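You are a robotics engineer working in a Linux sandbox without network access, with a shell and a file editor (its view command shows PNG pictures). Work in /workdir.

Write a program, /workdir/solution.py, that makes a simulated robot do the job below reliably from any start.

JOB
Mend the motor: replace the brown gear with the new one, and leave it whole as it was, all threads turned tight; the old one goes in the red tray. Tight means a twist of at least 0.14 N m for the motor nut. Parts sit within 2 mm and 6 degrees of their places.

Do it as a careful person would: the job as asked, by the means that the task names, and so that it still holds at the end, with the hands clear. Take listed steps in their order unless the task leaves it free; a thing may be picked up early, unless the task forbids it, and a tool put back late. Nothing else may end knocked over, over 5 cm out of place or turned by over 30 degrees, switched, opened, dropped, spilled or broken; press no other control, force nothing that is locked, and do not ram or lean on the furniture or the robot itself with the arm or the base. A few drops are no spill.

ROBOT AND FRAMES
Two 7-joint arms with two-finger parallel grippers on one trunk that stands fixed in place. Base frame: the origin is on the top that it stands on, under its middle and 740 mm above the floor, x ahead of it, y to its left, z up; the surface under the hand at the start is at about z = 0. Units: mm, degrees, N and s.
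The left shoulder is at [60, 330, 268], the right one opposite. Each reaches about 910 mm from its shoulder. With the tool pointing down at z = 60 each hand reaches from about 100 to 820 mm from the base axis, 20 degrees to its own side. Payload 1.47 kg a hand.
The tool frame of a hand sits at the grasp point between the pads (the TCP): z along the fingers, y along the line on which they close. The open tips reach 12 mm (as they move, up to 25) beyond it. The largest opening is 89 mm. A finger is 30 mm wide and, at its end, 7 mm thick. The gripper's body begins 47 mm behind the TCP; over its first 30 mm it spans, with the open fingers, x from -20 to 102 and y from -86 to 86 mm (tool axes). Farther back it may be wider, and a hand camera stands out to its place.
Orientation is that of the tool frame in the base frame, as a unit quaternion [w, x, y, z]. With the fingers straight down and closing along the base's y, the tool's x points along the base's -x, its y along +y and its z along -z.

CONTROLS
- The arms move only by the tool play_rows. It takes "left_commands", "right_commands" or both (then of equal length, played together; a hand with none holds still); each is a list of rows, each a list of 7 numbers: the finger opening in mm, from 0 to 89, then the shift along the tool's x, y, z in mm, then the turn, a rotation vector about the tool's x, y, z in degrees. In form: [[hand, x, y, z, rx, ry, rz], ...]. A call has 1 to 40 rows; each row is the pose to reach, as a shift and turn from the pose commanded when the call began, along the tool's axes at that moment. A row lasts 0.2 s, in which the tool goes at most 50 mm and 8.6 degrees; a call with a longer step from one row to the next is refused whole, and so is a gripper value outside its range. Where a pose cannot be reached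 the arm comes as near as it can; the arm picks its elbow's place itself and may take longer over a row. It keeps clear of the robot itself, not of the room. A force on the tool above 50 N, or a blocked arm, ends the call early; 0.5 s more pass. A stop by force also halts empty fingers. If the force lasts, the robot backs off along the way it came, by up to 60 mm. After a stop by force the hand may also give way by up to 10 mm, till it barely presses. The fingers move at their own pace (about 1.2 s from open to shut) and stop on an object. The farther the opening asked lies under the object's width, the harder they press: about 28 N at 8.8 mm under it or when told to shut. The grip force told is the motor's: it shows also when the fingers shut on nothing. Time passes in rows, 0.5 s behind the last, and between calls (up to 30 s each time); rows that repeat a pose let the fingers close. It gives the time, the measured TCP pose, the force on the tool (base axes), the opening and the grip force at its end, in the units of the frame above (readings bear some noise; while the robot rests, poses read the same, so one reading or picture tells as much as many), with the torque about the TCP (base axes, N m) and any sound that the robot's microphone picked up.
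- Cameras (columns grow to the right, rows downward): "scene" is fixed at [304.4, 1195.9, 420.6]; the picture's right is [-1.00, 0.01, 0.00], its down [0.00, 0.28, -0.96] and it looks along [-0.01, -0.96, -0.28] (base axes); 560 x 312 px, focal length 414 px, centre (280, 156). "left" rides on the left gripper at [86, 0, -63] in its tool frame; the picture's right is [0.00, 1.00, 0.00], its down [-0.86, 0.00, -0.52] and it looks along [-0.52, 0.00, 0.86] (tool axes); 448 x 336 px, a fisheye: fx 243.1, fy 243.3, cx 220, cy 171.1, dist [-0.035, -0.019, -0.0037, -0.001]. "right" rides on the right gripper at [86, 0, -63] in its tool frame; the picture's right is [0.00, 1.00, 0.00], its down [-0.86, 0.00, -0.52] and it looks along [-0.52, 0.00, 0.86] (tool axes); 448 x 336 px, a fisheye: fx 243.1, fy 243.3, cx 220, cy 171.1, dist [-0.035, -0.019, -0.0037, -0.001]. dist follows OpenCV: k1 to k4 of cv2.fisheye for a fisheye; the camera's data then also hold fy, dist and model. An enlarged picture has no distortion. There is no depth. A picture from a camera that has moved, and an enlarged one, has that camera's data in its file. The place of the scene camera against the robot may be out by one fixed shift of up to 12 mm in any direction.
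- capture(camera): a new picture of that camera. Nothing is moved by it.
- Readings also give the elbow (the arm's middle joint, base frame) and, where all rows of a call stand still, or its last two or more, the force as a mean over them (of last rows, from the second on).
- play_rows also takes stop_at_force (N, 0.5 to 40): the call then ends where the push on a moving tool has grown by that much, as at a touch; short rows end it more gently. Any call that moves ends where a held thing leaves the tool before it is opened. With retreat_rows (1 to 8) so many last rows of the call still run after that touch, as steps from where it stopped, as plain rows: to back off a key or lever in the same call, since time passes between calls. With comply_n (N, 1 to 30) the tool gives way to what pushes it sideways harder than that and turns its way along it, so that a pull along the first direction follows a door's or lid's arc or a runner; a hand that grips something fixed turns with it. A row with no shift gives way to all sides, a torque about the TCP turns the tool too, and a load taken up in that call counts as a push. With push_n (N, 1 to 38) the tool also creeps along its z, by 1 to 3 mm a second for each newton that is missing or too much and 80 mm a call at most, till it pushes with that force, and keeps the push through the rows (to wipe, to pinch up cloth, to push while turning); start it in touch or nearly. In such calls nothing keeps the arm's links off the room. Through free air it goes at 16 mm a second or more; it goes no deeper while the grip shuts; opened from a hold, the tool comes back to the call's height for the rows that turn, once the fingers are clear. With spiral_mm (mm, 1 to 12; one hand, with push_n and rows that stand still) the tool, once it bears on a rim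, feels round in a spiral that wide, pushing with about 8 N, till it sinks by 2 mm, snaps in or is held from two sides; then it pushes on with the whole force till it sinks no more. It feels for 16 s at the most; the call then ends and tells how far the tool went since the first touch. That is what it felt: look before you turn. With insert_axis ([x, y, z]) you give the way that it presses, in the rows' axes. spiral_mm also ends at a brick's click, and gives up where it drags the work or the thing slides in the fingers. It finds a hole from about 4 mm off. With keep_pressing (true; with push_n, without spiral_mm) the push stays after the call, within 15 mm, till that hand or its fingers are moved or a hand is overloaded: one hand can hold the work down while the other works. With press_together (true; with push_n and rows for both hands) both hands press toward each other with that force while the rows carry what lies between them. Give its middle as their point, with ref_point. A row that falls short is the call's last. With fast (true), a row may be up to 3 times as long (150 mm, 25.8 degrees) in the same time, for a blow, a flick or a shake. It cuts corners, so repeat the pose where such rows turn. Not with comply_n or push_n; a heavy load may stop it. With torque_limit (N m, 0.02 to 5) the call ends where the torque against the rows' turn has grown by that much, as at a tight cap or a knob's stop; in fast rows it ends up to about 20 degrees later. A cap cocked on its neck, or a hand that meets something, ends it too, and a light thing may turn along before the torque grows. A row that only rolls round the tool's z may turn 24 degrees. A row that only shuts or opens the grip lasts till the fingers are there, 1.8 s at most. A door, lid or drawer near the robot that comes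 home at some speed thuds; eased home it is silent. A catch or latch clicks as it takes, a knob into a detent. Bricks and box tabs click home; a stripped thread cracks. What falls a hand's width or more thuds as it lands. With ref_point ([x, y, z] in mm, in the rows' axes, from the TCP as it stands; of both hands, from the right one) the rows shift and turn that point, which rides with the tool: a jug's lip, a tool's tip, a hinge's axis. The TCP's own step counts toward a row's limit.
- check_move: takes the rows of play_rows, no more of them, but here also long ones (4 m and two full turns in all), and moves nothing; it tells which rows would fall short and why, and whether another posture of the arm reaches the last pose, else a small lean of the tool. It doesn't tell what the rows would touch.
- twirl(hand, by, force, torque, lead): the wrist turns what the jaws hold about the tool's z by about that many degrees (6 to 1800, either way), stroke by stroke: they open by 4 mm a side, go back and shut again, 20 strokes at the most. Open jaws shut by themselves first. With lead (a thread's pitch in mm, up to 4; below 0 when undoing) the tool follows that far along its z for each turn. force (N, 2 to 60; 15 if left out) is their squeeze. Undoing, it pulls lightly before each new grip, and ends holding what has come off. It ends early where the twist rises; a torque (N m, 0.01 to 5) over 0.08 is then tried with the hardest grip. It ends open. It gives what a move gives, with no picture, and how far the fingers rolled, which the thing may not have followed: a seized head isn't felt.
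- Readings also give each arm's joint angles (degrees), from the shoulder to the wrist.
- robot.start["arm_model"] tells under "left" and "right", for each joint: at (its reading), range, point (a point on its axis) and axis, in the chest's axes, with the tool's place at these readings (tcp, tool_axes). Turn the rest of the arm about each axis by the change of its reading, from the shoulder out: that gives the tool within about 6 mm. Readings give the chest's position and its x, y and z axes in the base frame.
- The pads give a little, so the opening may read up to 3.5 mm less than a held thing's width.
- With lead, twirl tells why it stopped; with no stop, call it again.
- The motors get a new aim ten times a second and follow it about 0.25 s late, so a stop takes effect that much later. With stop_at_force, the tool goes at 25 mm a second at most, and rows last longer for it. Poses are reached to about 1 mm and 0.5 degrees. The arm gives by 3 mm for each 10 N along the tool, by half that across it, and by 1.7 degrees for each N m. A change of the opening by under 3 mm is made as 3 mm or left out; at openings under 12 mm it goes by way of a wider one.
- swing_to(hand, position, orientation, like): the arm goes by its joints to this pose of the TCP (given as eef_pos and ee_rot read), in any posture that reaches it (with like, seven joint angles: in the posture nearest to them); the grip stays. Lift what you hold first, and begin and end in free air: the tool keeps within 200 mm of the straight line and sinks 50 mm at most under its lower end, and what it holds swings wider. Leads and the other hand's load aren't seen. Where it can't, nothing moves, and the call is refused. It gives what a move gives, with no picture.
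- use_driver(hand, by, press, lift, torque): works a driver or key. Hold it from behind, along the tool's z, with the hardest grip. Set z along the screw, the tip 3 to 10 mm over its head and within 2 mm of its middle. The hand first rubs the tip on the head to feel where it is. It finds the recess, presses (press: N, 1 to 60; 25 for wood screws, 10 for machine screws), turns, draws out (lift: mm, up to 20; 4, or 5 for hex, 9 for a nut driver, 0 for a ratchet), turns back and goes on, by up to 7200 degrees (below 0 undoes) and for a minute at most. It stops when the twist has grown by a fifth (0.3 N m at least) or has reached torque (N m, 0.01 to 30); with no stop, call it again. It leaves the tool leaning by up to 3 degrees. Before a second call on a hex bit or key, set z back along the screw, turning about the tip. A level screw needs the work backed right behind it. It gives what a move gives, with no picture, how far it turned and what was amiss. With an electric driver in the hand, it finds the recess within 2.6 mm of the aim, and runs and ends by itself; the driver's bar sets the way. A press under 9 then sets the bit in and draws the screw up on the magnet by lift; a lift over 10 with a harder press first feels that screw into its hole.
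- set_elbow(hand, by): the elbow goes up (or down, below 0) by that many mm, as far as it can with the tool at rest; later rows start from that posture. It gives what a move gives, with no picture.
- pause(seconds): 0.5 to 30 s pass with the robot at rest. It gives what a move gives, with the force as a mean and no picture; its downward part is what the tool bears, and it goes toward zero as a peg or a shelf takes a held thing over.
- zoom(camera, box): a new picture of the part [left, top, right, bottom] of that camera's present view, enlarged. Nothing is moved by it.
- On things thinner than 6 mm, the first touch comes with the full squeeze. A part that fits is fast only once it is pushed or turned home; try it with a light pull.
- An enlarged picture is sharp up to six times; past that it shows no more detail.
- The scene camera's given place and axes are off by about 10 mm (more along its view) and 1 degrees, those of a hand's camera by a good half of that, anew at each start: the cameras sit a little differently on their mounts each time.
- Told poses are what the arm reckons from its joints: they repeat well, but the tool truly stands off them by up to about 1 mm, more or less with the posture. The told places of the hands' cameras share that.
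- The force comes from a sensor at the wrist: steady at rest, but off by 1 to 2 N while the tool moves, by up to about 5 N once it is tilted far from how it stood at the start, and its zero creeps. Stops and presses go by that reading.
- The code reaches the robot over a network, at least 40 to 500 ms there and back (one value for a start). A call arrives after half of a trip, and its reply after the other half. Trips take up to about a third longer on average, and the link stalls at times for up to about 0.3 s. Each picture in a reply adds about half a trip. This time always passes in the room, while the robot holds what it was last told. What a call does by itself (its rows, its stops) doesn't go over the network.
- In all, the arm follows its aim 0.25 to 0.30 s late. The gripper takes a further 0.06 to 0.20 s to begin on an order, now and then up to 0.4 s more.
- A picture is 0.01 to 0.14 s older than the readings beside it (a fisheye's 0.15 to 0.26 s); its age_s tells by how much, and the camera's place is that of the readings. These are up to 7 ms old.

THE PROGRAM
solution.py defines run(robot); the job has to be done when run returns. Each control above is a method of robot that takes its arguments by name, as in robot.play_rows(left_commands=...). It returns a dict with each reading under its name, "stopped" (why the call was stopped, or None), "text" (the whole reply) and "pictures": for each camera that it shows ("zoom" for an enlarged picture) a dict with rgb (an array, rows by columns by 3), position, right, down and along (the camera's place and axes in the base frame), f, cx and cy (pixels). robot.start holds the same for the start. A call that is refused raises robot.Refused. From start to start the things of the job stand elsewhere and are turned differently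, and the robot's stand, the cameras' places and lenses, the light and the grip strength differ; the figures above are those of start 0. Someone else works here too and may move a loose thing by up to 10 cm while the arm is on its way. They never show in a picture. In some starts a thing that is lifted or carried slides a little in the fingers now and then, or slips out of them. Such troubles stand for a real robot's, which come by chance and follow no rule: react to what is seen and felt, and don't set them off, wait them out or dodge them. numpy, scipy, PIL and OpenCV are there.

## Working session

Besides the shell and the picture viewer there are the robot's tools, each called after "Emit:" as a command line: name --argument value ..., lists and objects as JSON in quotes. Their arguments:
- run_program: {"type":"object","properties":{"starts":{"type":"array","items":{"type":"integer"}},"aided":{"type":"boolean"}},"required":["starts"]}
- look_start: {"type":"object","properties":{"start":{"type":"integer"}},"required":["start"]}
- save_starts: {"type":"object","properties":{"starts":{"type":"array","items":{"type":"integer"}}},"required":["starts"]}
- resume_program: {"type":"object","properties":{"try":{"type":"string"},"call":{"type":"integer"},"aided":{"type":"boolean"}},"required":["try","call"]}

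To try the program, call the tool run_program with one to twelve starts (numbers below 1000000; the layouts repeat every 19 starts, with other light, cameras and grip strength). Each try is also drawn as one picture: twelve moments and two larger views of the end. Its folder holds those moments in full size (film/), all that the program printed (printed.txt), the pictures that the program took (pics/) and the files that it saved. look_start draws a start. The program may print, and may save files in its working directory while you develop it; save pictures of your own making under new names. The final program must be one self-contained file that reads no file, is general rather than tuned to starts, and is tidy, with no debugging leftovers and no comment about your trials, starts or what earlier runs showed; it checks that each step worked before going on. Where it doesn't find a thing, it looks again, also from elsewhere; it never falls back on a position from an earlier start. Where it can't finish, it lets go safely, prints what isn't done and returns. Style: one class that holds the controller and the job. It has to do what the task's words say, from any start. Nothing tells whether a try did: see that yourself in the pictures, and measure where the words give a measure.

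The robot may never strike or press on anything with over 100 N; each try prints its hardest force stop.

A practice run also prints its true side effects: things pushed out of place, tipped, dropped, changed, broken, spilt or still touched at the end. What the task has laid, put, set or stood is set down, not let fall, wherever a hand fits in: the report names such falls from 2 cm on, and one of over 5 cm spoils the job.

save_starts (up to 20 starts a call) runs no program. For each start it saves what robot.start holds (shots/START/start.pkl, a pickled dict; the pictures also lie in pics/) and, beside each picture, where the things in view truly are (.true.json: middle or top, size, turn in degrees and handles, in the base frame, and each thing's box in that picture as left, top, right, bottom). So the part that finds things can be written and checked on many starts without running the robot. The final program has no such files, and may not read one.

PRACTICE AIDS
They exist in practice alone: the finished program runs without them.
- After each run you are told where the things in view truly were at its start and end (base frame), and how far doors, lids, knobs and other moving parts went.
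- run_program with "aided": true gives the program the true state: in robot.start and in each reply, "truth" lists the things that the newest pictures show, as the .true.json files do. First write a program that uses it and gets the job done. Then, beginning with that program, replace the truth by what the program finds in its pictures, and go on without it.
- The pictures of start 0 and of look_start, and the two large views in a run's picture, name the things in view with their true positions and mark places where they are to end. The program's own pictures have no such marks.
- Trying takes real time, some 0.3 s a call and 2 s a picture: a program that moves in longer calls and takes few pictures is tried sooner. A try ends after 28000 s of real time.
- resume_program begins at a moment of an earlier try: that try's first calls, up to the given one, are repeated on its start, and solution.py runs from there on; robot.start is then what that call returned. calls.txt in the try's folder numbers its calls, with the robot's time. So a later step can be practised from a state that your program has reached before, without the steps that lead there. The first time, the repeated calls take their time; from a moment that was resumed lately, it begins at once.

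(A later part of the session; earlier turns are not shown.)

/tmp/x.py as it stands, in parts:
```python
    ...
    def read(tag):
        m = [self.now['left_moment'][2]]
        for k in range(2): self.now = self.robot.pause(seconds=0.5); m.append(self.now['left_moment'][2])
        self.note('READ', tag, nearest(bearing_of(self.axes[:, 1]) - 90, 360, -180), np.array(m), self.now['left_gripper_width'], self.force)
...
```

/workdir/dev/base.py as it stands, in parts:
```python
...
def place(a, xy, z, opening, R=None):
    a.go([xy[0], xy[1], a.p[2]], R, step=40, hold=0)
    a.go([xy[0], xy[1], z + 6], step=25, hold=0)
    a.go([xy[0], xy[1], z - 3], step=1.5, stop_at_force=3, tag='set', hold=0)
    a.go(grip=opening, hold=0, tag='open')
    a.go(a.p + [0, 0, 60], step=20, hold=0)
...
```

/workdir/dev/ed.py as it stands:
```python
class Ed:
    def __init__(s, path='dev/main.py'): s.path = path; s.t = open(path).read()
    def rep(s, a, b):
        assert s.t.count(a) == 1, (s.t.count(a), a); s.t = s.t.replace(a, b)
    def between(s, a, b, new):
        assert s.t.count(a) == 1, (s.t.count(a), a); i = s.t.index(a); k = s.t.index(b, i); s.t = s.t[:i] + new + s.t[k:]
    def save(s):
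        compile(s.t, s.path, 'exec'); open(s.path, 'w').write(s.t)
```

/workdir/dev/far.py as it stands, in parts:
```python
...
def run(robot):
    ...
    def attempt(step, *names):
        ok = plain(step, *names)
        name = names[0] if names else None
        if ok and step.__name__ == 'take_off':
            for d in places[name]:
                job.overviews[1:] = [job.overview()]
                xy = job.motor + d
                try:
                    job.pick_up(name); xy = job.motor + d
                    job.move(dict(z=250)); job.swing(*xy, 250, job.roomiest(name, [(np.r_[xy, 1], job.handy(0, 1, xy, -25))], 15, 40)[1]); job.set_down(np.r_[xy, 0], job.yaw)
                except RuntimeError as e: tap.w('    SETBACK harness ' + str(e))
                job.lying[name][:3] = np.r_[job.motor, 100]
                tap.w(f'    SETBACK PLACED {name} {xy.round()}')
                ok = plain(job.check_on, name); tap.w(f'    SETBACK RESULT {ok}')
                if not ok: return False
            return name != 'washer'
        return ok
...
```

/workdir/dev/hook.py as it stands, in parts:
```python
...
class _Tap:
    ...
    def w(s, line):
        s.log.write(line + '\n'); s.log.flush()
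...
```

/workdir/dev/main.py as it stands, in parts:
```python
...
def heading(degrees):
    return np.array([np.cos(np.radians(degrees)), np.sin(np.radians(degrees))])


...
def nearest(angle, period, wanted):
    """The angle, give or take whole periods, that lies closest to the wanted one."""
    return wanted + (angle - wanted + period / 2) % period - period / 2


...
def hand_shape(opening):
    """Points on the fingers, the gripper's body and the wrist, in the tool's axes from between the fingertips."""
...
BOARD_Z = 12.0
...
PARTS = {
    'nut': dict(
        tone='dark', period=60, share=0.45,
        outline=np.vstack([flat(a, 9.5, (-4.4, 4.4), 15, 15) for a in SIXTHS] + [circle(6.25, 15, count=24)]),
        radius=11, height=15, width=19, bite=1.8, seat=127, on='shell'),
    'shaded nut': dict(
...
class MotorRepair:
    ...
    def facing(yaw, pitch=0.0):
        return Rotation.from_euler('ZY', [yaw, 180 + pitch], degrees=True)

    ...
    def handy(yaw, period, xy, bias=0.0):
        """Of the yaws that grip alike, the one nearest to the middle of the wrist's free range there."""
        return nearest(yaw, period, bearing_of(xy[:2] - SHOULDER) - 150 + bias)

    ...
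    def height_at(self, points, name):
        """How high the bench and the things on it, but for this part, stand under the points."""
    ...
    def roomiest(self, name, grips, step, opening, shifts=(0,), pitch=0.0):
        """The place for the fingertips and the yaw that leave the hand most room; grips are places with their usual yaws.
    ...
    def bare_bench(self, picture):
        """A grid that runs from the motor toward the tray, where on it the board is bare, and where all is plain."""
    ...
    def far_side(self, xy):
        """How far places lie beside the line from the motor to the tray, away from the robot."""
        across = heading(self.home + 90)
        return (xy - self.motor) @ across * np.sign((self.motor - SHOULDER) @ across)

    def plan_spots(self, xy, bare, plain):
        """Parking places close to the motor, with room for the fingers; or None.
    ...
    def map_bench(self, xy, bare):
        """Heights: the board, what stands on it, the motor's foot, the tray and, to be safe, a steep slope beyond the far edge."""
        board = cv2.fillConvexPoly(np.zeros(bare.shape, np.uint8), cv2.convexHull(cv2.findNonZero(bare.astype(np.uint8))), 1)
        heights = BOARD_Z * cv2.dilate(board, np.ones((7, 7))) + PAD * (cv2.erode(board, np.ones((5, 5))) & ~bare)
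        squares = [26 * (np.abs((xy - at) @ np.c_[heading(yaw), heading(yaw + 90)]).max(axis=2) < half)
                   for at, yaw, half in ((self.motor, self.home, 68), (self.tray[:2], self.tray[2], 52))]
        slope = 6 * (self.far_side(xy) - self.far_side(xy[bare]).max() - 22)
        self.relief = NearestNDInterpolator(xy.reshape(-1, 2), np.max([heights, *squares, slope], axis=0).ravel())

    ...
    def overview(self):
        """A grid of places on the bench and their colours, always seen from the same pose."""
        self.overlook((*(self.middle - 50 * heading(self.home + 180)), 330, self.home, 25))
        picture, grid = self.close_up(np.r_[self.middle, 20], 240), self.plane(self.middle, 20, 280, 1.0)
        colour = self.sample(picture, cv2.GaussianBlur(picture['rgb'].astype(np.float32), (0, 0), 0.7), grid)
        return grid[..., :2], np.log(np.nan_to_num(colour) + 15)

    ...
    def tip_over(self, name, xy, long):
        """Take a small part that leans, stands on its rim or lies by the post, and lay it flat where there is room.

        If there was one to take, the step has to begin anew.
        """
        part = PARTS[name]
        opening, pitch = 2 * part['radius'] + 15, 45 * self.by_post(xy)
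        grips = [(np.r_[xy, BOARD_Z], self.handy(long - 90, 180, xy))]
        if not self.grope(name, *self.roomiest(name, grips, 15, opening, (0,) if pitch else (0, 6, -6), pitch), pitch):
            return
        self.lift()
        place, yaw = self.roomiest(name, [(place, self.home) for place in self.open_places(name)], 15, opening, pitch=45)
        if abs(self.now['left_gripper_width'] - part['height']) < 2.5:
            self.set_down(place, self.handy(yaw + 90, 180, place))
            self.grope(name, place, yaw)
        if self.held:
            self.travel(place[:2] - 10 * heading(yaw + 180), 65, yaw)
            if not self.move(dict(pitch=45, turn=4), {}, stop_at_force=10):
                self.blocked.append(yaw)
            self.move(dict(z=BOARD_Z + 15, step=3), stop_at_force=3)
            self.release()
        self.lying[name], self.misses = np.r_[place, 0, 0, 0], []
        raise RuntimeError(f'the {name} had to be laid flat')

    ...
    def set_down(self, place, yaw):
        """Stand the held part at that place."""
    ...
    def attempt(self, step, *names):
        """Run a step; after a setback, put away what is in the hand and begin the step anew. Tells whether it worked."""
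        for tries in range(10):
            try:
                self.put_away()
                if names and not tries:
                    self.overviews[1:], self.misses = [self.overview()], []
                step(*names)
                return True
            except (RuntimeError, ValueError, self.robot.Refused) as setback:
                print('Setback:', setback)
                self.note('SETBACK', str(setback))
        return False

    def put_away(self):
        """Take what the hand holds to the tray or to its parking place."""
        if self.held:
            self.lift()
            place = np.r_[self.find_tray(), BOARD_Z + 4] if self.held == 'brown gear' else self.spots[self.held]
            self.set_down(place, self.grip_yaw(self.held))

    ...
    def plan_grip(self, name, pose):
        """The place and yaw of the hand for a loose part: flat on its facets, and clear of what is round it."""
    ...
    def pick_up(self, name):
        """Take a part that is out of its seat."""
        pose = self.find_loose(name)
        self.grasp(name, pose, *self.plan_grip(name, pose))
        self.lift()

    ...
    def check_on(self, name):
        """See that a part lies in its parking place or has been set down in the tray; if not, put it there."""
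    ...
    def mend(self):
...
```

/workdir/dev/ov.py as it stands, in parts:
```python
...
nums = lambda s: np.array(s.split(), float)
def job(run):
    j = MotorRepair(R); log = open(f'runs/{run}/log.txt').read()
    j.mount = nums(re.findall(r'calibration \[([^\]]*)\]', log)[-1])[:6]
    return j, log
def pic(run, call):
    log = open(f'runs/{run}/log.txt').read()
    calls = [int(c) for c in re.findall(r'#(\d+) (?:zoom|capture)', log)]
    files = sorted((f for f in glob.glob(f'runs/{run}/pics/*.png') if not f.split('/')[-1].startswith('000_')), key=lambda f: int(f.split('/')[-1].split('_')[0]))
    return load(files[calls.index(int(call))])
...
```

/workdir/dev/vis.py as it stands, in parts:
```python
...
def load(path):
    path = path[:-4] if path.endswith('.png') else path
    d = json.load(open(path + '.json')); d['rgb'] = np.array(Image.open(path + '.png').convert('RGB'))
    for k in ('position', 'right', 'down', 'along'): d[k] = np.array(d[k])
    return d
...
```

Emit:
run_program --starts '[310,311,312,313,314,315,316,317,318,319]' --aided false

```text
start 310: the program ran to its end; ended at 681 s after 312 calls; force stops 0; side effects: none; picture: runs/048_start310/film.png
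truly, at the start (base frame, mm): gear middle [451.0, 532.0, 26.0], turned -135.0 degrees; motor shell middle [262.0, 296.0, 83.0], turned -135.0 degrees; red axle washer middle [262.0, 296.0, 124.0], turned -135.0 degrees; motor nut middle [262.0, 296.0, 134.0], turned -135.0 degrees; red tray top [539.0, 585.0, 16.0], turned -135.0 degrees; hub motor leaflet middle [486.0, 171.0, 133.0], turned -135.0 degrees; motor core middle [262.0, 296.0, 74.0], turned -135.0 degrees; motor parts board middle [409.0, 398.0, 10.0], turned -135.0 degrees
truly, at the end (base frame, mm): motor shell middle [262.0, 295.0, 83.0], turned -135.0 degrees; red axle washer middle [262.0, 296.0, 124.0], turned -136.0 degrees; motor nut middle [262.0, 296.0, 134.0], turned 60.0 degrees; brown gear middle [538.0, 585.0, 22.0], turned -135.0 degrees; red tray top [539.0, 585.0, 16.0], turned -135.0 degrees; red tray middle [539.0, 585.0, 24.0], turned -135.0 degrees; motor parts board middle [409.0, 397.0, 10.0], turned -135.0 degrees
Setback: the retainer slipped out of the fingers
Setback: the retainer could not be gripped
Setback: the retainer could not be gripped
The motor is mended.

start 311: the program ran to its end; ended at 650 s after 287 calls; force stops 0; side effects: none; picture: runs/048_start311/film.png
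truly, at the start (base frame, mm): gear middle [451.0, 532.0, 26.0], turned -135.0 degrees; motor shell middle [262.0, 296.0, 83.0], turned -135.0 degrees; red axle washer middle [262.0, 296.0, 124.0], turned -135.0 degrees; motor nut middle [262.0, 296.0, 134.0], turned -135.0 degrees; red tray top [540.0, 585.0, 16.0], turned -135.0 degrees; hub motor leaflet middle [471.0, 155.0, 133.0], turned -135.0 degrees; motor core middle [262.0, 296.0, 74.0], turned -135.0 degrees; motor parts board middle [409.0, 397.0, 10.0], turned -135.0 degrees; red tray middle [540.0, 585.0, 24.0], turned -135.0 degrees
truly, at the end (base frame, mm): motor shell middle [263.0, 296.0, 83.0], turned -135.0 degrees; red axle washer middle [263.0, 297.0, 124.0], turned -135.0 degrees; motor nut middle [263.0, 297.0, 134.0], turned 58.0 degrees; brown gear middle [542.0, 586.0, 22.0], turned -135.0 degrees; red tray top [540.0, 585.0, 16.0], turned -135.0 degrees; red tray middle [540.0, 585.0, 24.0], turned -135.0 degrees; motor parts board middle [409.0, 398.0, 10.0], turned -135.0 degrees
The motor is mended.

start 312: the program ran to its end; ended at 679 s after 288 calls; force stops 0; side effects: none; picture: runs/048_start312/film.png
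truly, at the start (base frame, mm): gear middle [416.0, 426.0, 26.0], turned -135.0 degrees; motor shell middle [227.0, 190.0, 83.0], turned -135.0 degrees; red axle washer middle [227.0, 190.0, 124.0], turned -135.0 degrees; motor nut middle [227.0, 190.0, 134.0], turned -135.0 degrees; red tray top [504.0, 479.0, 16.0], turned -135.0 degrees; hub motor leaflet middle [435.0, 38.0, 133.0], turned -137.0 degrees; motor core middle [227.0, 190.0, 74.0], turned -135.0 degrees; motor parts board middle [373.0, 291.0, 10.0], turned -135.0 degrees; red tray middle [504.0, 479.0, 24.0], turned -135.0 degrees
truly, at the end (base frame, mm): motor shell middle [228.0, 189.0, 83.0], turned -135.0 degrees; red axle washer middle [227.0, 190.0, 124.0], turned -138.0 degrees; motor nut middle [227.0, 190.0, 134.0], turned 28.0 degrees; brown gear middle [504.0, 478.0, 22.0], turned -135.0 degrees; red tray top [504.0, 479.0, 16.0], turned -135.0 degrees; red tray middle [504.0, 479.0, 24.0], turned -135.0 degrees; motor parts board middle [373.0, 291.0, 10.0], turned -135.0 degrees
The motor is mended.

start 313: the program ran to its end; ended at 624 s after 320 calls; force stops 0; side effects: none; picture: runs/048_start313/film.png
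truly, at the start (base frame, mm): gear middle [416.0, 426.0, 26.0], turned -135.0 degrees; motor shell middle [227.0, 190.0, 83.0], turned -135.0 degrees; red axle washer middle [227.0, 190.0, 124.0], turned -135.0 degrees; motor nut middle [227.0, 190.0, 134.0], turned -135.0 degrees; red tray top [504.0, 479.0, 16.0], turned -135.0 degrees; hub motor leaflet middle [436.0, 53.0, 133.0], turned -135.0 degrees; red tray middle [504.0, 479.0, 24.0], turned -135.0 degrees; motor core middle [227.0, 190.0, 74.0], turned -135.0 degrees; motor parts board middle [373.0, 291.0, 10.0], turned -135.0 degrees
truly, at the end (base frame, mm): motor shell middle [228.0, 190.0, 83.0], turned -135.0 degrees; red axle washer middle [228.0, 190.0, 124.0], turned -135.0 degrees; motor nut middle [227.0, 190.0, 134.0], turned 28.0 degrees; brown gear middle [506.0, 480.0, 22.0], turned -135.0 degrees; red tray top [504.0, 479.0, 16.0], turned -135.0 degrees; red tray middle [504.0, 479.0, 24.0], turned -135.0 degrees; motor parts board middle [373.0, 292.0, 10.0], turned -135.0 degrees
The motor is mended.

start 314: the program ran to its end; ended at 658 s after 312 calls; force stops 0; side effects: none; picture: runs/048_start314/film.png
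truly, at the start (base frame, mm): gear middle [416.0, 426.0, 26.0], turned -135.0 degrees; motor shell middle [227.0, 190.0, 83.0], turned -135.0 degrees; red axle washer middle [227.0, 190.0, 124.0], turned -135.0 degrees; motor nut middle [227.0, 190.0, 134.0], turned -135.0 degrees; red tray top [504.0, 479.0, 16.0], turned -135.0 degrees; hub motor leaflet middle [466.0, 73.0, 133.0], turned -135.0 degrees; motor parts board middle [373.0, 291.0, 10.0], turned -135.0 degrees; red tray middle [504.0, 479.0, 24.0], turned -135.0 degrees; motor core middle [227.0, 190.0, 74.0], turned -135.0 degrees
truly, at the end (base frame, mm): motor shell middle [228.0, 190.0, 83.0], turned -135.0 degrees; red axle washer middle [228.0, 191.0, 124.0], turned -135.0 degrees; motor nut middle [228.0, 190.0, 134.0], turned 28.0 degrees; brown gear middle [506.0, 479.0, 22.0], turned -135.0 degrees; red tray top [505.0, 479.0, 16.0], turned -135.0 degrees; red tray middle [505.0, 479.0, 24.0], turned -135.0 degrees; motor parts board middle [374.0, 291.0, 10.0], turned -135.0 degrees
Setback: the shell slipped out of the fingers
Setback: the bearing could not be gripped
The motor is mended.

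start 315: the program ran to its end; ended at 641 s after 299 calls; force stops 0; side effects: none; picture: runs/048_start315/film.png
truly, at the start (base frame, mm): gear middle [416.0, 426.0, 26.0], turned -135.0 degrees; motor shell middle [227.0, 190.0, 83.0], turned -135.0 degrees; red axle washer middle [227.0, 190.0, 124.0], turned -135.0 degrees; motor nut middle [227.0, 190.0, 134.0], turned -135.0 degrees; red tray top [504.0, 479.0, 16.0], turned -135.0 degrees; hub motor leaflet middle [437.0, 46.0, 133.0], turned -135.0 degrees; motor parts board middle [373.0, 291.0, 10.0], turned -135.0 degrees; motor core middle [227.0, 190.0, 74.0], turned -135.0 degrees; red tray middle [504.0, 479.0, 24.0], turned -135.0 degrees
truly, at the end (base frame, mm): motor shell middle [227.0, 190.0, 83.0], turned -135.0 degrees; red axle washer middle [228.0, 190.0, 124.0], turned -135.0 degrees; motor nut middle [227.0, 190.0, 134.0], turned 28.0 degrees; brown gear middle [506.0, 479.0, 22.0], turned -135.0 degrees; red tray top [504.0, 479.0, 16.0], turned -135.0 degrees; red tray middle [504.0, 479.0, 24.0], turned -135.0 degrees; motor parts board middle [374.0, 291.0, 10.0], turned -135.0 degrees
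Setback: the bearing could not be gripped
The motor is mended.

start 316: the program ran to its end; ended at 750 s after 354 calls; force stops 0; side effects: none; picture: runs/048_start316/film.png
truly, at the start (base frame, mm): gear middle [416.0, 497.0, 26.0], turned -135.0 degrees; motor shell middle [227.0, 261.0, 83.0], turned -135.0 degrees; red axle washer middle [227.0, 261.0, 124.0], turned -135.0 degrees; motor nut middle [227.0, 261.0, 134.0], turned -135.0 degrees; red tray top [504.0, 550.0, 16.0], turned -135.0 degrees; hub motor leaflet middle [400.0, 86.0, 133.0], turned -136.0 degrees; red tray middle [504.0, 550.0, 24.0], turned -135.0 degrees; motor parts board middle [373.0, 362.0, 10.0], turned -135.0 degrees; motor core middle [227.0, 261.0, 74.0], turned -135.0 degrees
truly, at the end (base frame, mm): motor shell middle [227.0, 260.0, 83.0], turned -135.0 degrees; red axle washer middle [227.0, 260.0, 124.0], turned -135.0 degrees; motor nut middle [227.0, 261.0, 134.0], turned -133.0 degrees; brown gear middle [505.0, 549.0, 22.0], turned -135.0 degrees; red tray top [504.0, 549.0, 16.0], turned -135.0 degrees; red tray middle [504.0, 549.0, 24.0], turned -135.0 degrees; motor parts board middle [373.0, 362.0, 10.0], turned -135.0 degrees
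Setback: the nut slipped out of the fingers
Setback: the nut had to be laid flat
Setback: the nut had to be laid flat
The motor is mended.

start 317: the program ran to its end; ended at 612 s after 304 calls; force stops 0; side effects: none; picture: runs/048_start317/film.png
truly, at the start (base frame, mm): gear middle [451.0, 532.0, 26.0], turned -135.0 degrees; motor shell middle [262.0, 296.0, 83.0], turned -135.0 degrees; red axle washer middle [262.0, 296.0, 124.0], turned -135.0 degrees; motor nut middle [262.0, 296.0, 134.0], turned -135.0 degrees; red tray top [539.0, 585.0, 16.0], turned -135.0 degrees; motor parts board middle [409.0, 398.0, 10.0], turned -135.0 degrees; red tray middle [539.0, 585.0, 24.0], turned -135.0 degrees; hub motor leaflet middle [476.0, 167.0, 133.0], turned -136.0 degrees; motor core middle [262.0, 296.0, 74.0], turned -135.0 degrees
truly, at the end (base frame, mm): motor shell middle [262.0, 296.0, 83.0], turned -134.0 degrees; red axle washer middle [262.0, 296.0, 124.0], turned -136.0 degrees; motor nut middle [263.0, 296.0, 134.0], turned 58.0 degrees; brown gear middle [541.0, 585.0, 22.0], turned -135.0 degrees; red tray top [539.0, 585.0, 16.0], turned -135.0 degrees; red tray middle [539.0, 585.0, 24.0], turned -135.0 degrees; motor parts board middle [409.0, 397.0, 10.0], turned -135.0 degrees
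Setback: the bearing slipped out of the fingers
The motor is mended.

start 318: the program ran to its end; ended at 727 s after 500 calls; force stops 0; side effects: none; picture: runs/048_start318/film.png
truly, at the start (base frame, mm): gear middle [416.0, 426.0, 26.0], turned -135.0 degrees; motor shell middle [227.0, 190.0, 83.0], turned -135.0 degrees; red axle washer middle [227.0, 190.0, 124.0], turned -135.0 degrees; motor nut middle [227.0, 190.0, 134.0], turned -135.0 degrees; red tray top [504.0, 479.0, 16.0], turned -135.0 degrees; hub motor leaflet middle [438.0, 44.0, 133.0], turned -136.0 degrees; red tray middle [504.0, 479.0, 24.0], turned -135.0 degrees; motor parts board middle [373.0, 291.0, 10.0], turned -135.0 degrees; motor core middle [227.0, 190.0, 74.0], turned -135.0 degrees
truly, at the end (base frame, mm): 
Setback: the washer slipped out of the fingers
Setback: the washer slipped out of the fingers
Setback: the washer could not be gripped
Setback: the washer could not be gripped
Setback: the washer was not found
Setback: the washer could not be gripped
Setback: the washer could not be gripped
Setback: the washer was not found
Setback: the washer could not be gripped
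Setback: the washer could not be gripped
Not done: take off washer, take off shell, take off bearing, take off retainer, find brown gear, take off brown gear, put on new gear, put on retainer, put on bearing, put on shell, put on washer, put on nut, check on brown gear

start 319: the program ran to its end; ended at 687 s after 286 calls; force stops 0; side effects: none; picture: runs/048_start319/film.png
truly, at the start (base frame, mm): gear middle [451.0, 532.0, 26.0], turned -135.0 degrees; motor shell middle [262.0, 296.0, 83.0], turned -135.0 degrees; red axle washer middle [262.0, 296.0, 124.0], turned -135.0 degrees; motor nut middle [262.0, 296.0, 134.0], turned -135.0 degrees; red tray top [539.0, 585.0, 16.0], turned -135.0 degrees; motor parts board middle [409.0, 398.0, 10.0], turned -135.0 degrees; hub motor leaflet middle [459.0, 140.0, 133.0], turned -135.0 degrees; red tray middle [539.0, 585.0, 24.0], turned -135.0 degrees; motor core middle [262.0, 296.0, 74.0], turned -135.0 degrees
truly, at the end (base frame, mm): motor shell middle [262.0, 296.0, 83.0], turned -135.0 degrees; red axle washer middle [262.0, 296.0, 124.0], turned -135.0 degrees; motor nut middle [263.0, 296.0, 134.0], turned 58.0 degrees; brown gear middle [539.0, 585.0, 22.0], turned -135.0 degrees; red tray top [539.0, 585.0, 16.0], turned -135.0 degrees; red tray middle [539.0, 585.0, 24.0], turned -135.0 degrees; motor parts board middle [409.0, 397.0, 10.0], turned -135.0 degrees
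The motor is mended.
```

```bash
cd /workdir; rm -f /tmp/m.png; python3 - <<'E'
from PIL import Image, ImageDraw
import json,glob
run='048_start318'
fs=sorted(glob.glob(f'runs/{run}/pics/*_zoom.png'),key=lambda f:int(f.split('/')[-1].split('_')[0]))
J={f:json.load(open(f[:-3]+'json')) for f in fs}
low=[f for f in fs[12:] if J[f]['position'][2]<300]
print(len(fs),[(f.split('/')[-1][:3],[round(v) for v in J[f]['position']]) for f in low])
pick=low[:10]
o=Image.new('RGB',(1400,560))
for i,f in enumerate(pick):
    im=Image.open(f).convert('RGB').resize((280,280)); ImageDraw.Draw(im).text((3,3),f.split('/')[-1][:3]+' '+str([round(v) for v in J[f]['position']]),fill='yellow'); o.paste(im,(i%5*280,i//5*280))
o.save('/tmp/m.png')
E
```

```text
215 [('076', [248, 245, 245]), ('089', [369, 333, 239]), ('100', [445, 381, 187]), ('102', [449, 381, 187]), ('113', [449, 380, 187]), ('127', [373, 233, 188]), ('145', [375, 226, 187]), ('186', [358, 229, 188]), ('188', [358, 229, 188]), ('193', [358, 229, 187]), ('195', [358, 229, 187]), ('201', [358, 229, 188]), ('217', [358, 229, 187]), ('231', [383, 251, 187]), ('240', [357, 228, 188]), ('303', [358, 225, 187]), ('351', [363, 220, 187]), ('370', [358, 229, 187]), ('372', [358, 229, 187]), ('377', [358, 229, 187]), ('379', [358, 229, 187]), ('385', [358, 229, 187]), ('400', [358, 228, 187]), ('413', [386, 251, 187]), ('422', [357, 228, 188]), ('484', [358, 225, 188]), ('538', [357, 229, 187]), ('540', [357, 229, 187]), ('546', [358, 228, 187]), ('548', [358, 228, 187])]
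```

View /tmp/m.png

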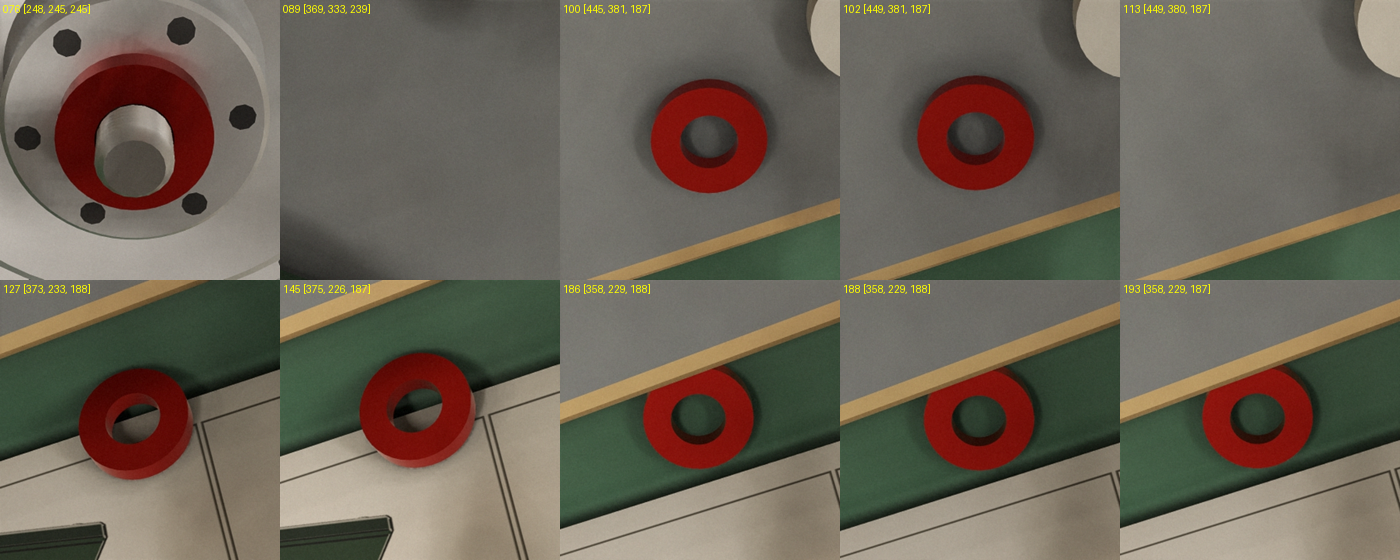

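```bash
cd /workdir; cat > dev/t8.py <<'E'
import sys; sys.path.insert(0, 'dev')
from ov import *
run='047_start301'
j, log = job(run)
call, motor, tray, home = re.findall(r'#(\d+) capture[^\n]*\n    survey \[([^\]]*)\] \[([^\]]*)\] (\S+)', log)[0]
j.motor, j.tray, j.home = nums(motor), nums(tray), float(home); j.middle = (j.motor + j.tray[:2]) / 2
p = pic(run, call); xy, bare, plain = j.bare_bench(p); j.spots = j.plan_spots(xy, bare, plain); j.map_bench(xy, bare); j.lying = {}
at = lambda along, far: j.motor + along * heading(45) + far * heading(-45)
print('home', j.home, 'edge', j.far_side(xy[bare]).max())
for al in (83, 200): print([(f, int(j.relief(at(al, f))[0])) for f in (*range(-80, -60, 4), *range(124, 176, 4))])
for name in ('washer', 'bearing', 'nut', 'new gear'):
  r = PARTS[name]['radius']
  for far in (132 + r, -68 - r):
    xy = at(83 if far > 0 else 200, far); pose = np.r_[xy, 0, 0, 0, 0]; j.blocked = []; out = []; j.built_yaw = {'gear set': 105}
    for k in range(2):
        t, yaw = j.plan_grip(name, pose); out.append((round(nearest(yaw + 45, 360, 0)), round((t[:2] - xy) @ heading(-45)))); j.blocked.append(yaw)
    for k in range(3):
        t, yaw = j.roomiest(name, [(np.r_[xy, BOARD_Z], j.handy(0 - 90, 180, xy))], 15, 2 * r + 15, (0, 6, -6))
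        out.append(('grope', round(nearest(yaw + 45, 360, 0)), round((t[:2] - xy) @ heading(-45)))); j.blocked.append(yaw)
    print(name, far, out)
E
python3 dev/t8.py
```

```text
home -133.91 edge 131.99120203641633
[(-80, 0), (-76, 0), (-72, 12), (-68, 12), (-64, 12), (124, 12), (128, 12), (132, 12), (136, 0), (140, 0), (144, 0), (148, 0), (152, 0), (156, 23), (160, 47), (164, 71), (168, 95), (172, 119)]
[(-80, 0), (-76, 0), (-72, 0), (-68, 12), (-64, 12), (124, 12), (128, 12), (132, 12), (136, 0), (140, 0), (144, 0), (148, 0), (152, 11), (156, 35), (160, 59), (164, 83), (168, 107), (172, 131)]
washer 144.5 [(-21, -7), (-21, -7), ('grope', 0, -6), ('grope', 0, -6), ('grope', 0, -6)]
washer -80.5 [(-21, -7), (24, -7), ('grope', -45, 0), ('grope', -75, 0), ('grope', 0, 0)]
bearing 146 [(-14, -8), (-14, -8), ('grope', 0, -6), ('grope', 0, -6), ('grope', 0, -6)]
bearing -82 [(-14, -8), (16, -8), ('grope', -45, 0), ('grope', -75, 0), ('grope', -105, 0)]
nut 143 [(-45, -6), (-45, -6), ('grope', 0, -6), ('grope', 0, -6), ('grope', 0, -6)]
nut -79 [(-165, -8), (-45, -6), ('grope', -15, 0), ('grope', -75, 0), ('grope', -105, 0)]
new gear 151 [(0, -8), (0, -8), ('grope', 0, -6), ('grope', 0, -6), ('grope', 0, -6)]
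new gear -87 [(-180, 0), (150, -7), ('grope', -60, 0), ('grope', -90, 0), ('grope', 30, 0)]
```

```bash
cd /workdir; python3 - <<'E'
import sys; sys.path.insert(0,'dev')
from ed import Ed
e=Ed()
e.rep('''        slope = 6 * (self.far_side(xy) - self.far_side(xy[bare]).max() - 22)
''','''        beyond = self.far_side(xy) - self.far_side(xy[bare]).max()
        slope = 6 * (beyond - 22) * (beyond > 40)
''')
e.rep("grips = [(np.r_[xy, BOARD_Z], self.handy(long - 90, 180, xy))]","grips = [(np.r_[xy, min(self.height_at(xy, name), BOARD_Z)], self.handy(long - 90, 180, xy))]")
e.rep("for tries in range(10):","for tries in range(14):")
e.save()
t=open('dev/t8.py').read().replace("np.r_[xy, BOARD_Z]","np.r_[xy, 0]").replace("for al in (83, 200): print","for al in (): print"); open('dev/t8.py','w').write(t)
E
python3 dev/t8.py
cat > dev/edge.py <<'E'


# ---- development only: lay parts down tight against the board's edges
def run(robot):
    tap = _Tap(robot); job = MotorRepair(tap); tap.setbacks = -40
    plain = job.attempt
    def attempt(step, *names):
        ok = plain(step, *names)
        name = names[0] if names else None
        if ok and step.__name__ == 'take_off' and name != 'shell':
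            r = PARTS[name]['radius']
            for along, far in ((90, 133.5 + r), (120, -69.5 - r))[:1 if name == 'bearing' else 2]:
                job.overviews[1:] = [job.overview()]
                xy = job.motor + along * heading(45) + far * heading(-45)
                try:
                    job.pick_up(name); job.set_down(np.r_[xy, 8], -45)
                except RuntimeError as e: tap.w('    SETBACK harness ' + str(e))
                job.lying[name][:3] = np.r_[xy + [20, 20], 12]; job.misses = []
                tap.w(f'    SETBACK PLACED {name} {xy.round()} {far}')
                for k in range(8):
                    try: job.put_away(); job.check_on(name); tap.w('    SETBACK RESULT True'); break
                    except RuntimeError as e: tap.w('    SETBACK ' + str(e))
                else: return False
            return name != 'bearing'
        return ok
    job.attempt = attempt
    try:
        job.mend()
    except Exception as e:
        tap.w(traceback.format_exc()[-900:]); print('FAILED', repr(e), tap.n)
E
cat dev/main.py dev/hook.py dev/edge.py | sed "s/print('Setback:', setback)/pass/" > solution.py; python3 -c "compile(open('solution.py').read(),'s','exec')"
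```

```text
home -133.91 edge 131.99120203641633
washer 144.5 [(-21, -7), (-21, -7), ('grope', 0, -6), ('grope', 0, -6), ('grope', 0, -6)]
washer -80.5 [(-21, -7), (24, -7), ('grope', 0, -6), ('grope', -45, -4), ('grope', 0, -6)]
bearing 146 [(-14, -8), (-14, -8), ('grope', 0, -6), ('grope', 0, -6), ('grope', 0, -6)]
bearing -82 [(-14, -8), (16, -8), ('grope', -45, -4), ('grope', 45, -4), ('grope', -15, -6)]
nut 143 [(-45, -6), (-45, -6), ('grope', 0, -6), ('grope', 0, -6), ('grope', 0, -6)]
nut -79 [(-165, -8), (-45, -6), ('grope', -15, -6), ('grope', 45, 0), ('grope', -15, -6)]
new gear 151 [(0, -8), (0, -8), ('grope', 0, -6), ('grope', 0, -6), ('grope', 0, -6)]
new gear -87 [(-180, 0), (150, -7), ('grope', 30, -5), ('grope', 0, 0), ('grope', -30, -5)]
```

Emit:
run_program --starts '[312,311]' --aided true

```text
start 312: the program ran to its end; ended at 1593 s after 834 calls; force stops 0; side effects: none; picture: runs/049_start312/film.png
truly, at the start (base frame, mm): gear middle [416.0, 426.0, 26.0], turned -135.0 degrees; motor shell middle [227.0, 190.0, 83.0], turned -135.0 degrees; red axle washer middle [227.0, 190.0, 124.0], turned -135.0 degrees; motor nut middle [227.0, 190.0, 134.0], turned -135.0 degrees; red tray top [504.0, 479.0, 16.0], turned -135.0 degrees; hub motor leaflet middle [435.0, 38.0, 133.0], turned -137.0 degrees; motor core middle [227.0, 190.0, 74.0], turned -135.0 degrees; motor parts board middle [373.0, 291.0, 10.0], turned -135.0 degrees; red tray middle [504.0, 479.0, 24.0], turned -135.0 degrees
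truly, at the end (base frame, mm): gear middle [416.0, 426.0, 26.0], turned -135.0 degrees; motor shell middle [227.0, 190.0, 83.0], turned -135.0 degrees; red axle washer middle [488.0, 243.0, 3.0], turned -62.0 degrees; motor nut middle [368.0, 297.0, 20.0], turned 15.0 degrees; red tray top [504.0, 479.0, 16.0], turned -135.0 degrees; hub motor leaflet middle [435.0, 38.0, 133.0], turned -137.0 degrees; motor parts board middle [373.0, 291.0, 10.0], turned -135.0 degrees; red plug middle [665.0, 232.0, 6.0], turned 45.0 degrees; red plug middle [694.0, 262.0, 6.0], turned 45.0 degrees; red tray middle [504.0, 479.0, 24.0], turned -135.0 degrees; motor core middle [227.0, 190.0, 74.0], turned -135.0 degrees; red lead middle [747.0, 180.0, 3.0]
Not done: take off washer, take off shell, take off bearing, take off retainer, find brown gear, take off brown gear, put on new gear, put on retainer, put on bearing, put on shell, put on washer, put on nut, check on brown gear

start 311: the program ran to its end; ended at 1143 s after 574 calls; force stops 0; side effects: none; picture: runs/049_start311/film.png
truly, at the start (base frame, mm): gear middle [451.0, 532.0, 26.0], turned -135.0 degrees; motor shell middle [262.0, 296.0, 83.0], turned -135.0 degrees; red axle washer middle [262.0, 296.0, 124.0], turned -135.0 degrees; motor nut middle [262.0, 296.0, 134.0], turned -135.0 degrees; red tray top [540.0, 585.0, 16.0], turned -135.0 degrees; hub motor leaflet middle [471.0, 155.0, 133.0], turned -135.0 degrees; motor core middle [262.0, 296.0, 74.0], turned -135.0 degrees; motor parts board middle [409.0, 397.0, 10.0], turned -135.0 degrees; red tray middle [540.0, 585.0, 24.0], turned -135.0 degrees
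truly, at the end (base frame, mm): gear middle [451.0, 532.0, 26.0], turned -135.0 degrees; motor shell middle [263.0, 296.0, 83.0], turned -135.0 degrees; red axle washer middle [429.0, 260.0, 3.0], turned -69.0 degrees; motor nut middle [423.0, 390.0, 20.0], turned 106.0 degrees; red tray top [540.0, 585.0, 16.0], turned -135.0 degrees; hub motor leaflet middle [477.0, 148.0, 133.0], turned -136.0 degrees; motor core middle [263.0, 296.0, 74.0], turned -135.0 degrees; motor parts board middle [409.0, 397.0, 10.0], turned -135.0 degrees; red plug middle [700.0, 338.0, 6.0], turned 45.0 degrees; red plug middle [730.0, 368.0, 6.0], turned 45.0 degrees; red tray middle [540.0, 585.0, 24.0], turned -135.0 degrees
Not done: take off washer, take off shell, take off bearing, take off retainer, find brown gear, take off brown gear, put on new gear, put on retainer, put on bearing, put on shell, put on washer, put on nut, check on brown gear
```

```bash
cd /workdir; for r in runs/049_*; do echo $r; grep "SETBACK" $r/log.txt | sed 's/ *SETBACK //; s/the //' | cut -c1-60 | tr '\n' ';'; echo; done
```

```text
runs/049_start311
PLACED nut [429. 258.] 144.5;nut had to be laid flat;RESULT True;PLACED nut [291. 439.] -80.5;nut had to be laid flat;RESULT True;PLACED washer [430. 257.] 146.0;washer could not be gripped;washer could not be gripped;washer was not found;washer could not be gripped;washer could not be gripped;washer was not found;washer could not be gripped;washer could not be gripped;
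runs/049_start312
PLACED nut [392. 152.] 144.5;nut could not be gripped;RESULT True;PLACED nut [254. 332.] -80.5;nut could not be gripped;nut could not be gripped;RESULT True;harness washer slipped out of the fingers;PLACED washer [393. 151.] 146.0;washer could not be gripped;washer could not be gripped;washer was not found;washer could not be gripped;washer could not be gripped;washer was not found;washer could not be gripped;washer could not be gripped;
```

```bash
cd /workdir; python3 - <<'E'
import sys; sys.path.insert(0,'dev')
from ed import Ed
e=Ed()
e.rep('''                points = tips + self.facing(yaw, pitch).apply(hand_shape(opening))
''','''                points = place + self.facing(yaw, pitch).apply(hand_shape(opening))
                points[points[:, 2] < place[2] + 40] += tips - place
''')
e.rep('''        Earlier grips are preferred; so are small shifts along the pads and few steps off the usual yaw.
''','''        Earlier grips are preferred; so are few steps off the usual yaw. Shifts along the pads make room for the fingers.
''')
e.save()
E
python3 dev/t8.py; cat dev/main.py dev/hook.py dev/edge.py | sed "s/print('Setback:', setback)/pass/" > solution.py
```

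```text
home -133.91 edge 131.99120203641633
washer 144.5 [(-21, 0), (-21, 0), ('grope', 0, 0), ('grope', 0, 0), ('grope', 0, 0)]
washer -80.5 [(-21, -7), (24, -7), ('grope', 0, -6), ('grope', -45, -4), ('grope', 0, -6)]
bearing 146 [(-14, 0), (-14, 0), ('grope', 0, 6), ('grope', 0, 6), ('grope', 0, 6)]
bearing -82 [(-14, -8), (16, -8), ('grope', -45, -4), ('grope', 45, -4), ('grope', -15, -6)]
nut 143 [(-45, -6), (-45, -6), ('grope', 0, 6), ('grope', 0, 6), ('grope', 0, 6)]
nut -79 [(-165, -8), (-45, -6), ('grope', -15, -6), ('grope', 45, 0), ('grope', -15, -6)]
new gear 151 [(0, 0), (0, 0), ('grope', 0, 0), ('grope', 0, 0), ('grope', 0, 0)]
new gear -87 [(-180, 0), (150, -7), ('grope', 30, -5), ('grope', 0, 0), ('grope', -30, -5)]
```

```bash
cd /workdir && ls dev && md5sum solution.py dev/final_v2.py && diff dev/main_v8.py dev/main.py; cat dev/t8.py; cat dev/edge.py
```

```text
base.py
build.py
cal0.py
ctl.py
cycle.py
e1.py
e10.py
e2.py
e3.py
e4.py
e5.py
e6.py
e7.py
e8.py
e9.py
ed.py
edge.py
eye.py
far.py
final_v1.py
final_v2.py
flip.py
flip2.py
fuzz.py
geo0.py
hook.py
land.py
lg.sh
main.py
main_v1.py
main_v2.py
main_v3.py
main_v4.py
main_v5.py
main_v6.py
main_v7.py
main_v8.py
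mont.py
mount0.npy
mounts.pkl
ov.py
post.py
pp.py
pr.sh
reach.py
reg.py
reg2.py
sb.sh
sum.sh
t1.py
t2.py
t3.py
t4.py
t5.py
t6.py
t7.py
t8.py
vis.py
x1.py
de39636ea51abd100a338fabdf2057fb  solution.py
a6346bc48acf95867ed93bdc6e314e6f  dev/final_v2.py
305c305
<         Earlier grips are preferred; so are small shifts along the pads and few steps off the usual yaw.
---
>         Earlier grips are preferred; so are few steps off the usual yaw. Shifts along the pads make room for the fingers.
313c313,314
<                 points = tips + self.facing(yaw, pitch).apply(hand_shape(opening))
---
>                 points = place + self.facing(yaw, pitch).apply(hand_shape(opening))
>                 points[points[:, 2] < place[2] + 40] += tips - place
540c541,542
<         slope = 6 * (self.far_side(xy) - self.far_side(xy[bare]).max() - 22)
---
>         beyond = self.far_side(xy) - self.far_side(xy[bare]).max()
>         slope = 6 * (beyond - 22) * (beyond > 40)
860c862
<         grips = [(np.r_[xy, BOARD_Z], self.handy(long - 90, 180, xy))]
---
>         grips = [(np.r_[xy, min(self.height_at(xy, name), BOARD_Z)], self.handy(long - 90, 180, xy))]
953c955
<         for tries in range(10):
---
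>         for tries in range(14):
import sys; sys.path.insert(0, 'dev')
from ov import *
run='047_start301'
j, log = job(run)
call, motor, tray, home = re.findall(r'#(\d+) capture[^\n]*\n    survey \[([^\]]*)\] \[([^\]]*)\] (\S+)', log)[0]
j.motor, j.tray, j.home = nums(motor), nums(tray), float(home); j.middle = (j.motor + j.tray[:2]) / 2
p = pic(run, call); xy, bare, plain = j.bare_bench(p); j.spots = j.plan_spots(xy, bare, plain); j.map_bench(xy, bare); j.lying = {}
at = lambda along, far: j.motor + along * heading(45) + far * heading(-45)
print('home', j.home, 'edge', j.far_side(xy[bare]).max())
for al in (): print([(f, int(j.relief(at(al, f))[0])) for f in (*range(-80, -60, 4), *range(124, 176, 4))])
for name in ('washer', 'bearing', 'nut', 'new gear'):
  r = PARTS[name]['radius']
  for far in (132 + r, -68 - r):
    xy = at(83 if far > 0 else 200, far); pose = np.r_[xy, 0, 0, 0, 0]; j.blocked = []; out = []; j.built_yaw = {'gear set': 105}
    for k in range(2):
        t, yaw = j.plan_grip(name, pose); out.append((round(nearest(yaw + 45, 360, 0)), round((t[:2] - xy) @ heading(-45)))); j.blocked.append(yaw)
    for k in range(3):
        t, yaw = j.roomiest(name, [(np.r_[xy, 0], j.handy(0 - 90, 180, xy))], 15, 2 * r + 15, (0, 6, -6))
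        out.append(('grope', round(nearest(yaw + 45, 360, 0)), round((t[:2] - xy) @ heading(-45)))); j.blocked.append(yaw)
    print(name, far, out)


# ---- development only: lay parts down tight against the board's edges
def run(robot):
    tap = _Tap(robot); job = MotorRepair(tap); tap.setbacks = -40
    plain = job.attempt
    def attempt(step, *names):
        ok = plain(step, *names)
        name = names[0] if names else None
        if ok and step.__name__ == 'take_off' and name != 'shell':
            r = PARTS[name]['radius']
            for along, far in ((90, 133.5 + r), (120, -69.5 - r))[:1 if name == 'bearing' else 2]:
                job.overviews[1:] = [job.overview()]
                xy = job.motor + along * heading(45) + far * heading(-45)
                try:
                    job.pick_up(name); job.set_down(np.r_[xy, 8], -45)
                except RuntimeError as e: tap.w('    SETBACK harness ' + str(e))
                job.lying[name][:3] = np.r_[xy + [20, 20], 12]; job.misses = []
                tap.w(f'    SETBACK PLACED {name} {xy.round()} {far}')
                for k in range(8):
                    try: job.put_away(); job.check_on(name); tap.w('    SETBACK RESULT True'); break
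                    except RuntimeError as e: tap.w('    SETBACK ' + str(e))
                else: return False
            return name != 'bearing'
        return ok
    job.attempt = attempt
    try:
        job.mend()
    except Exception as e:
        tap.w(traceback.format_exc()[-900:]); print('FAILED', repr(e), tap.n)
```

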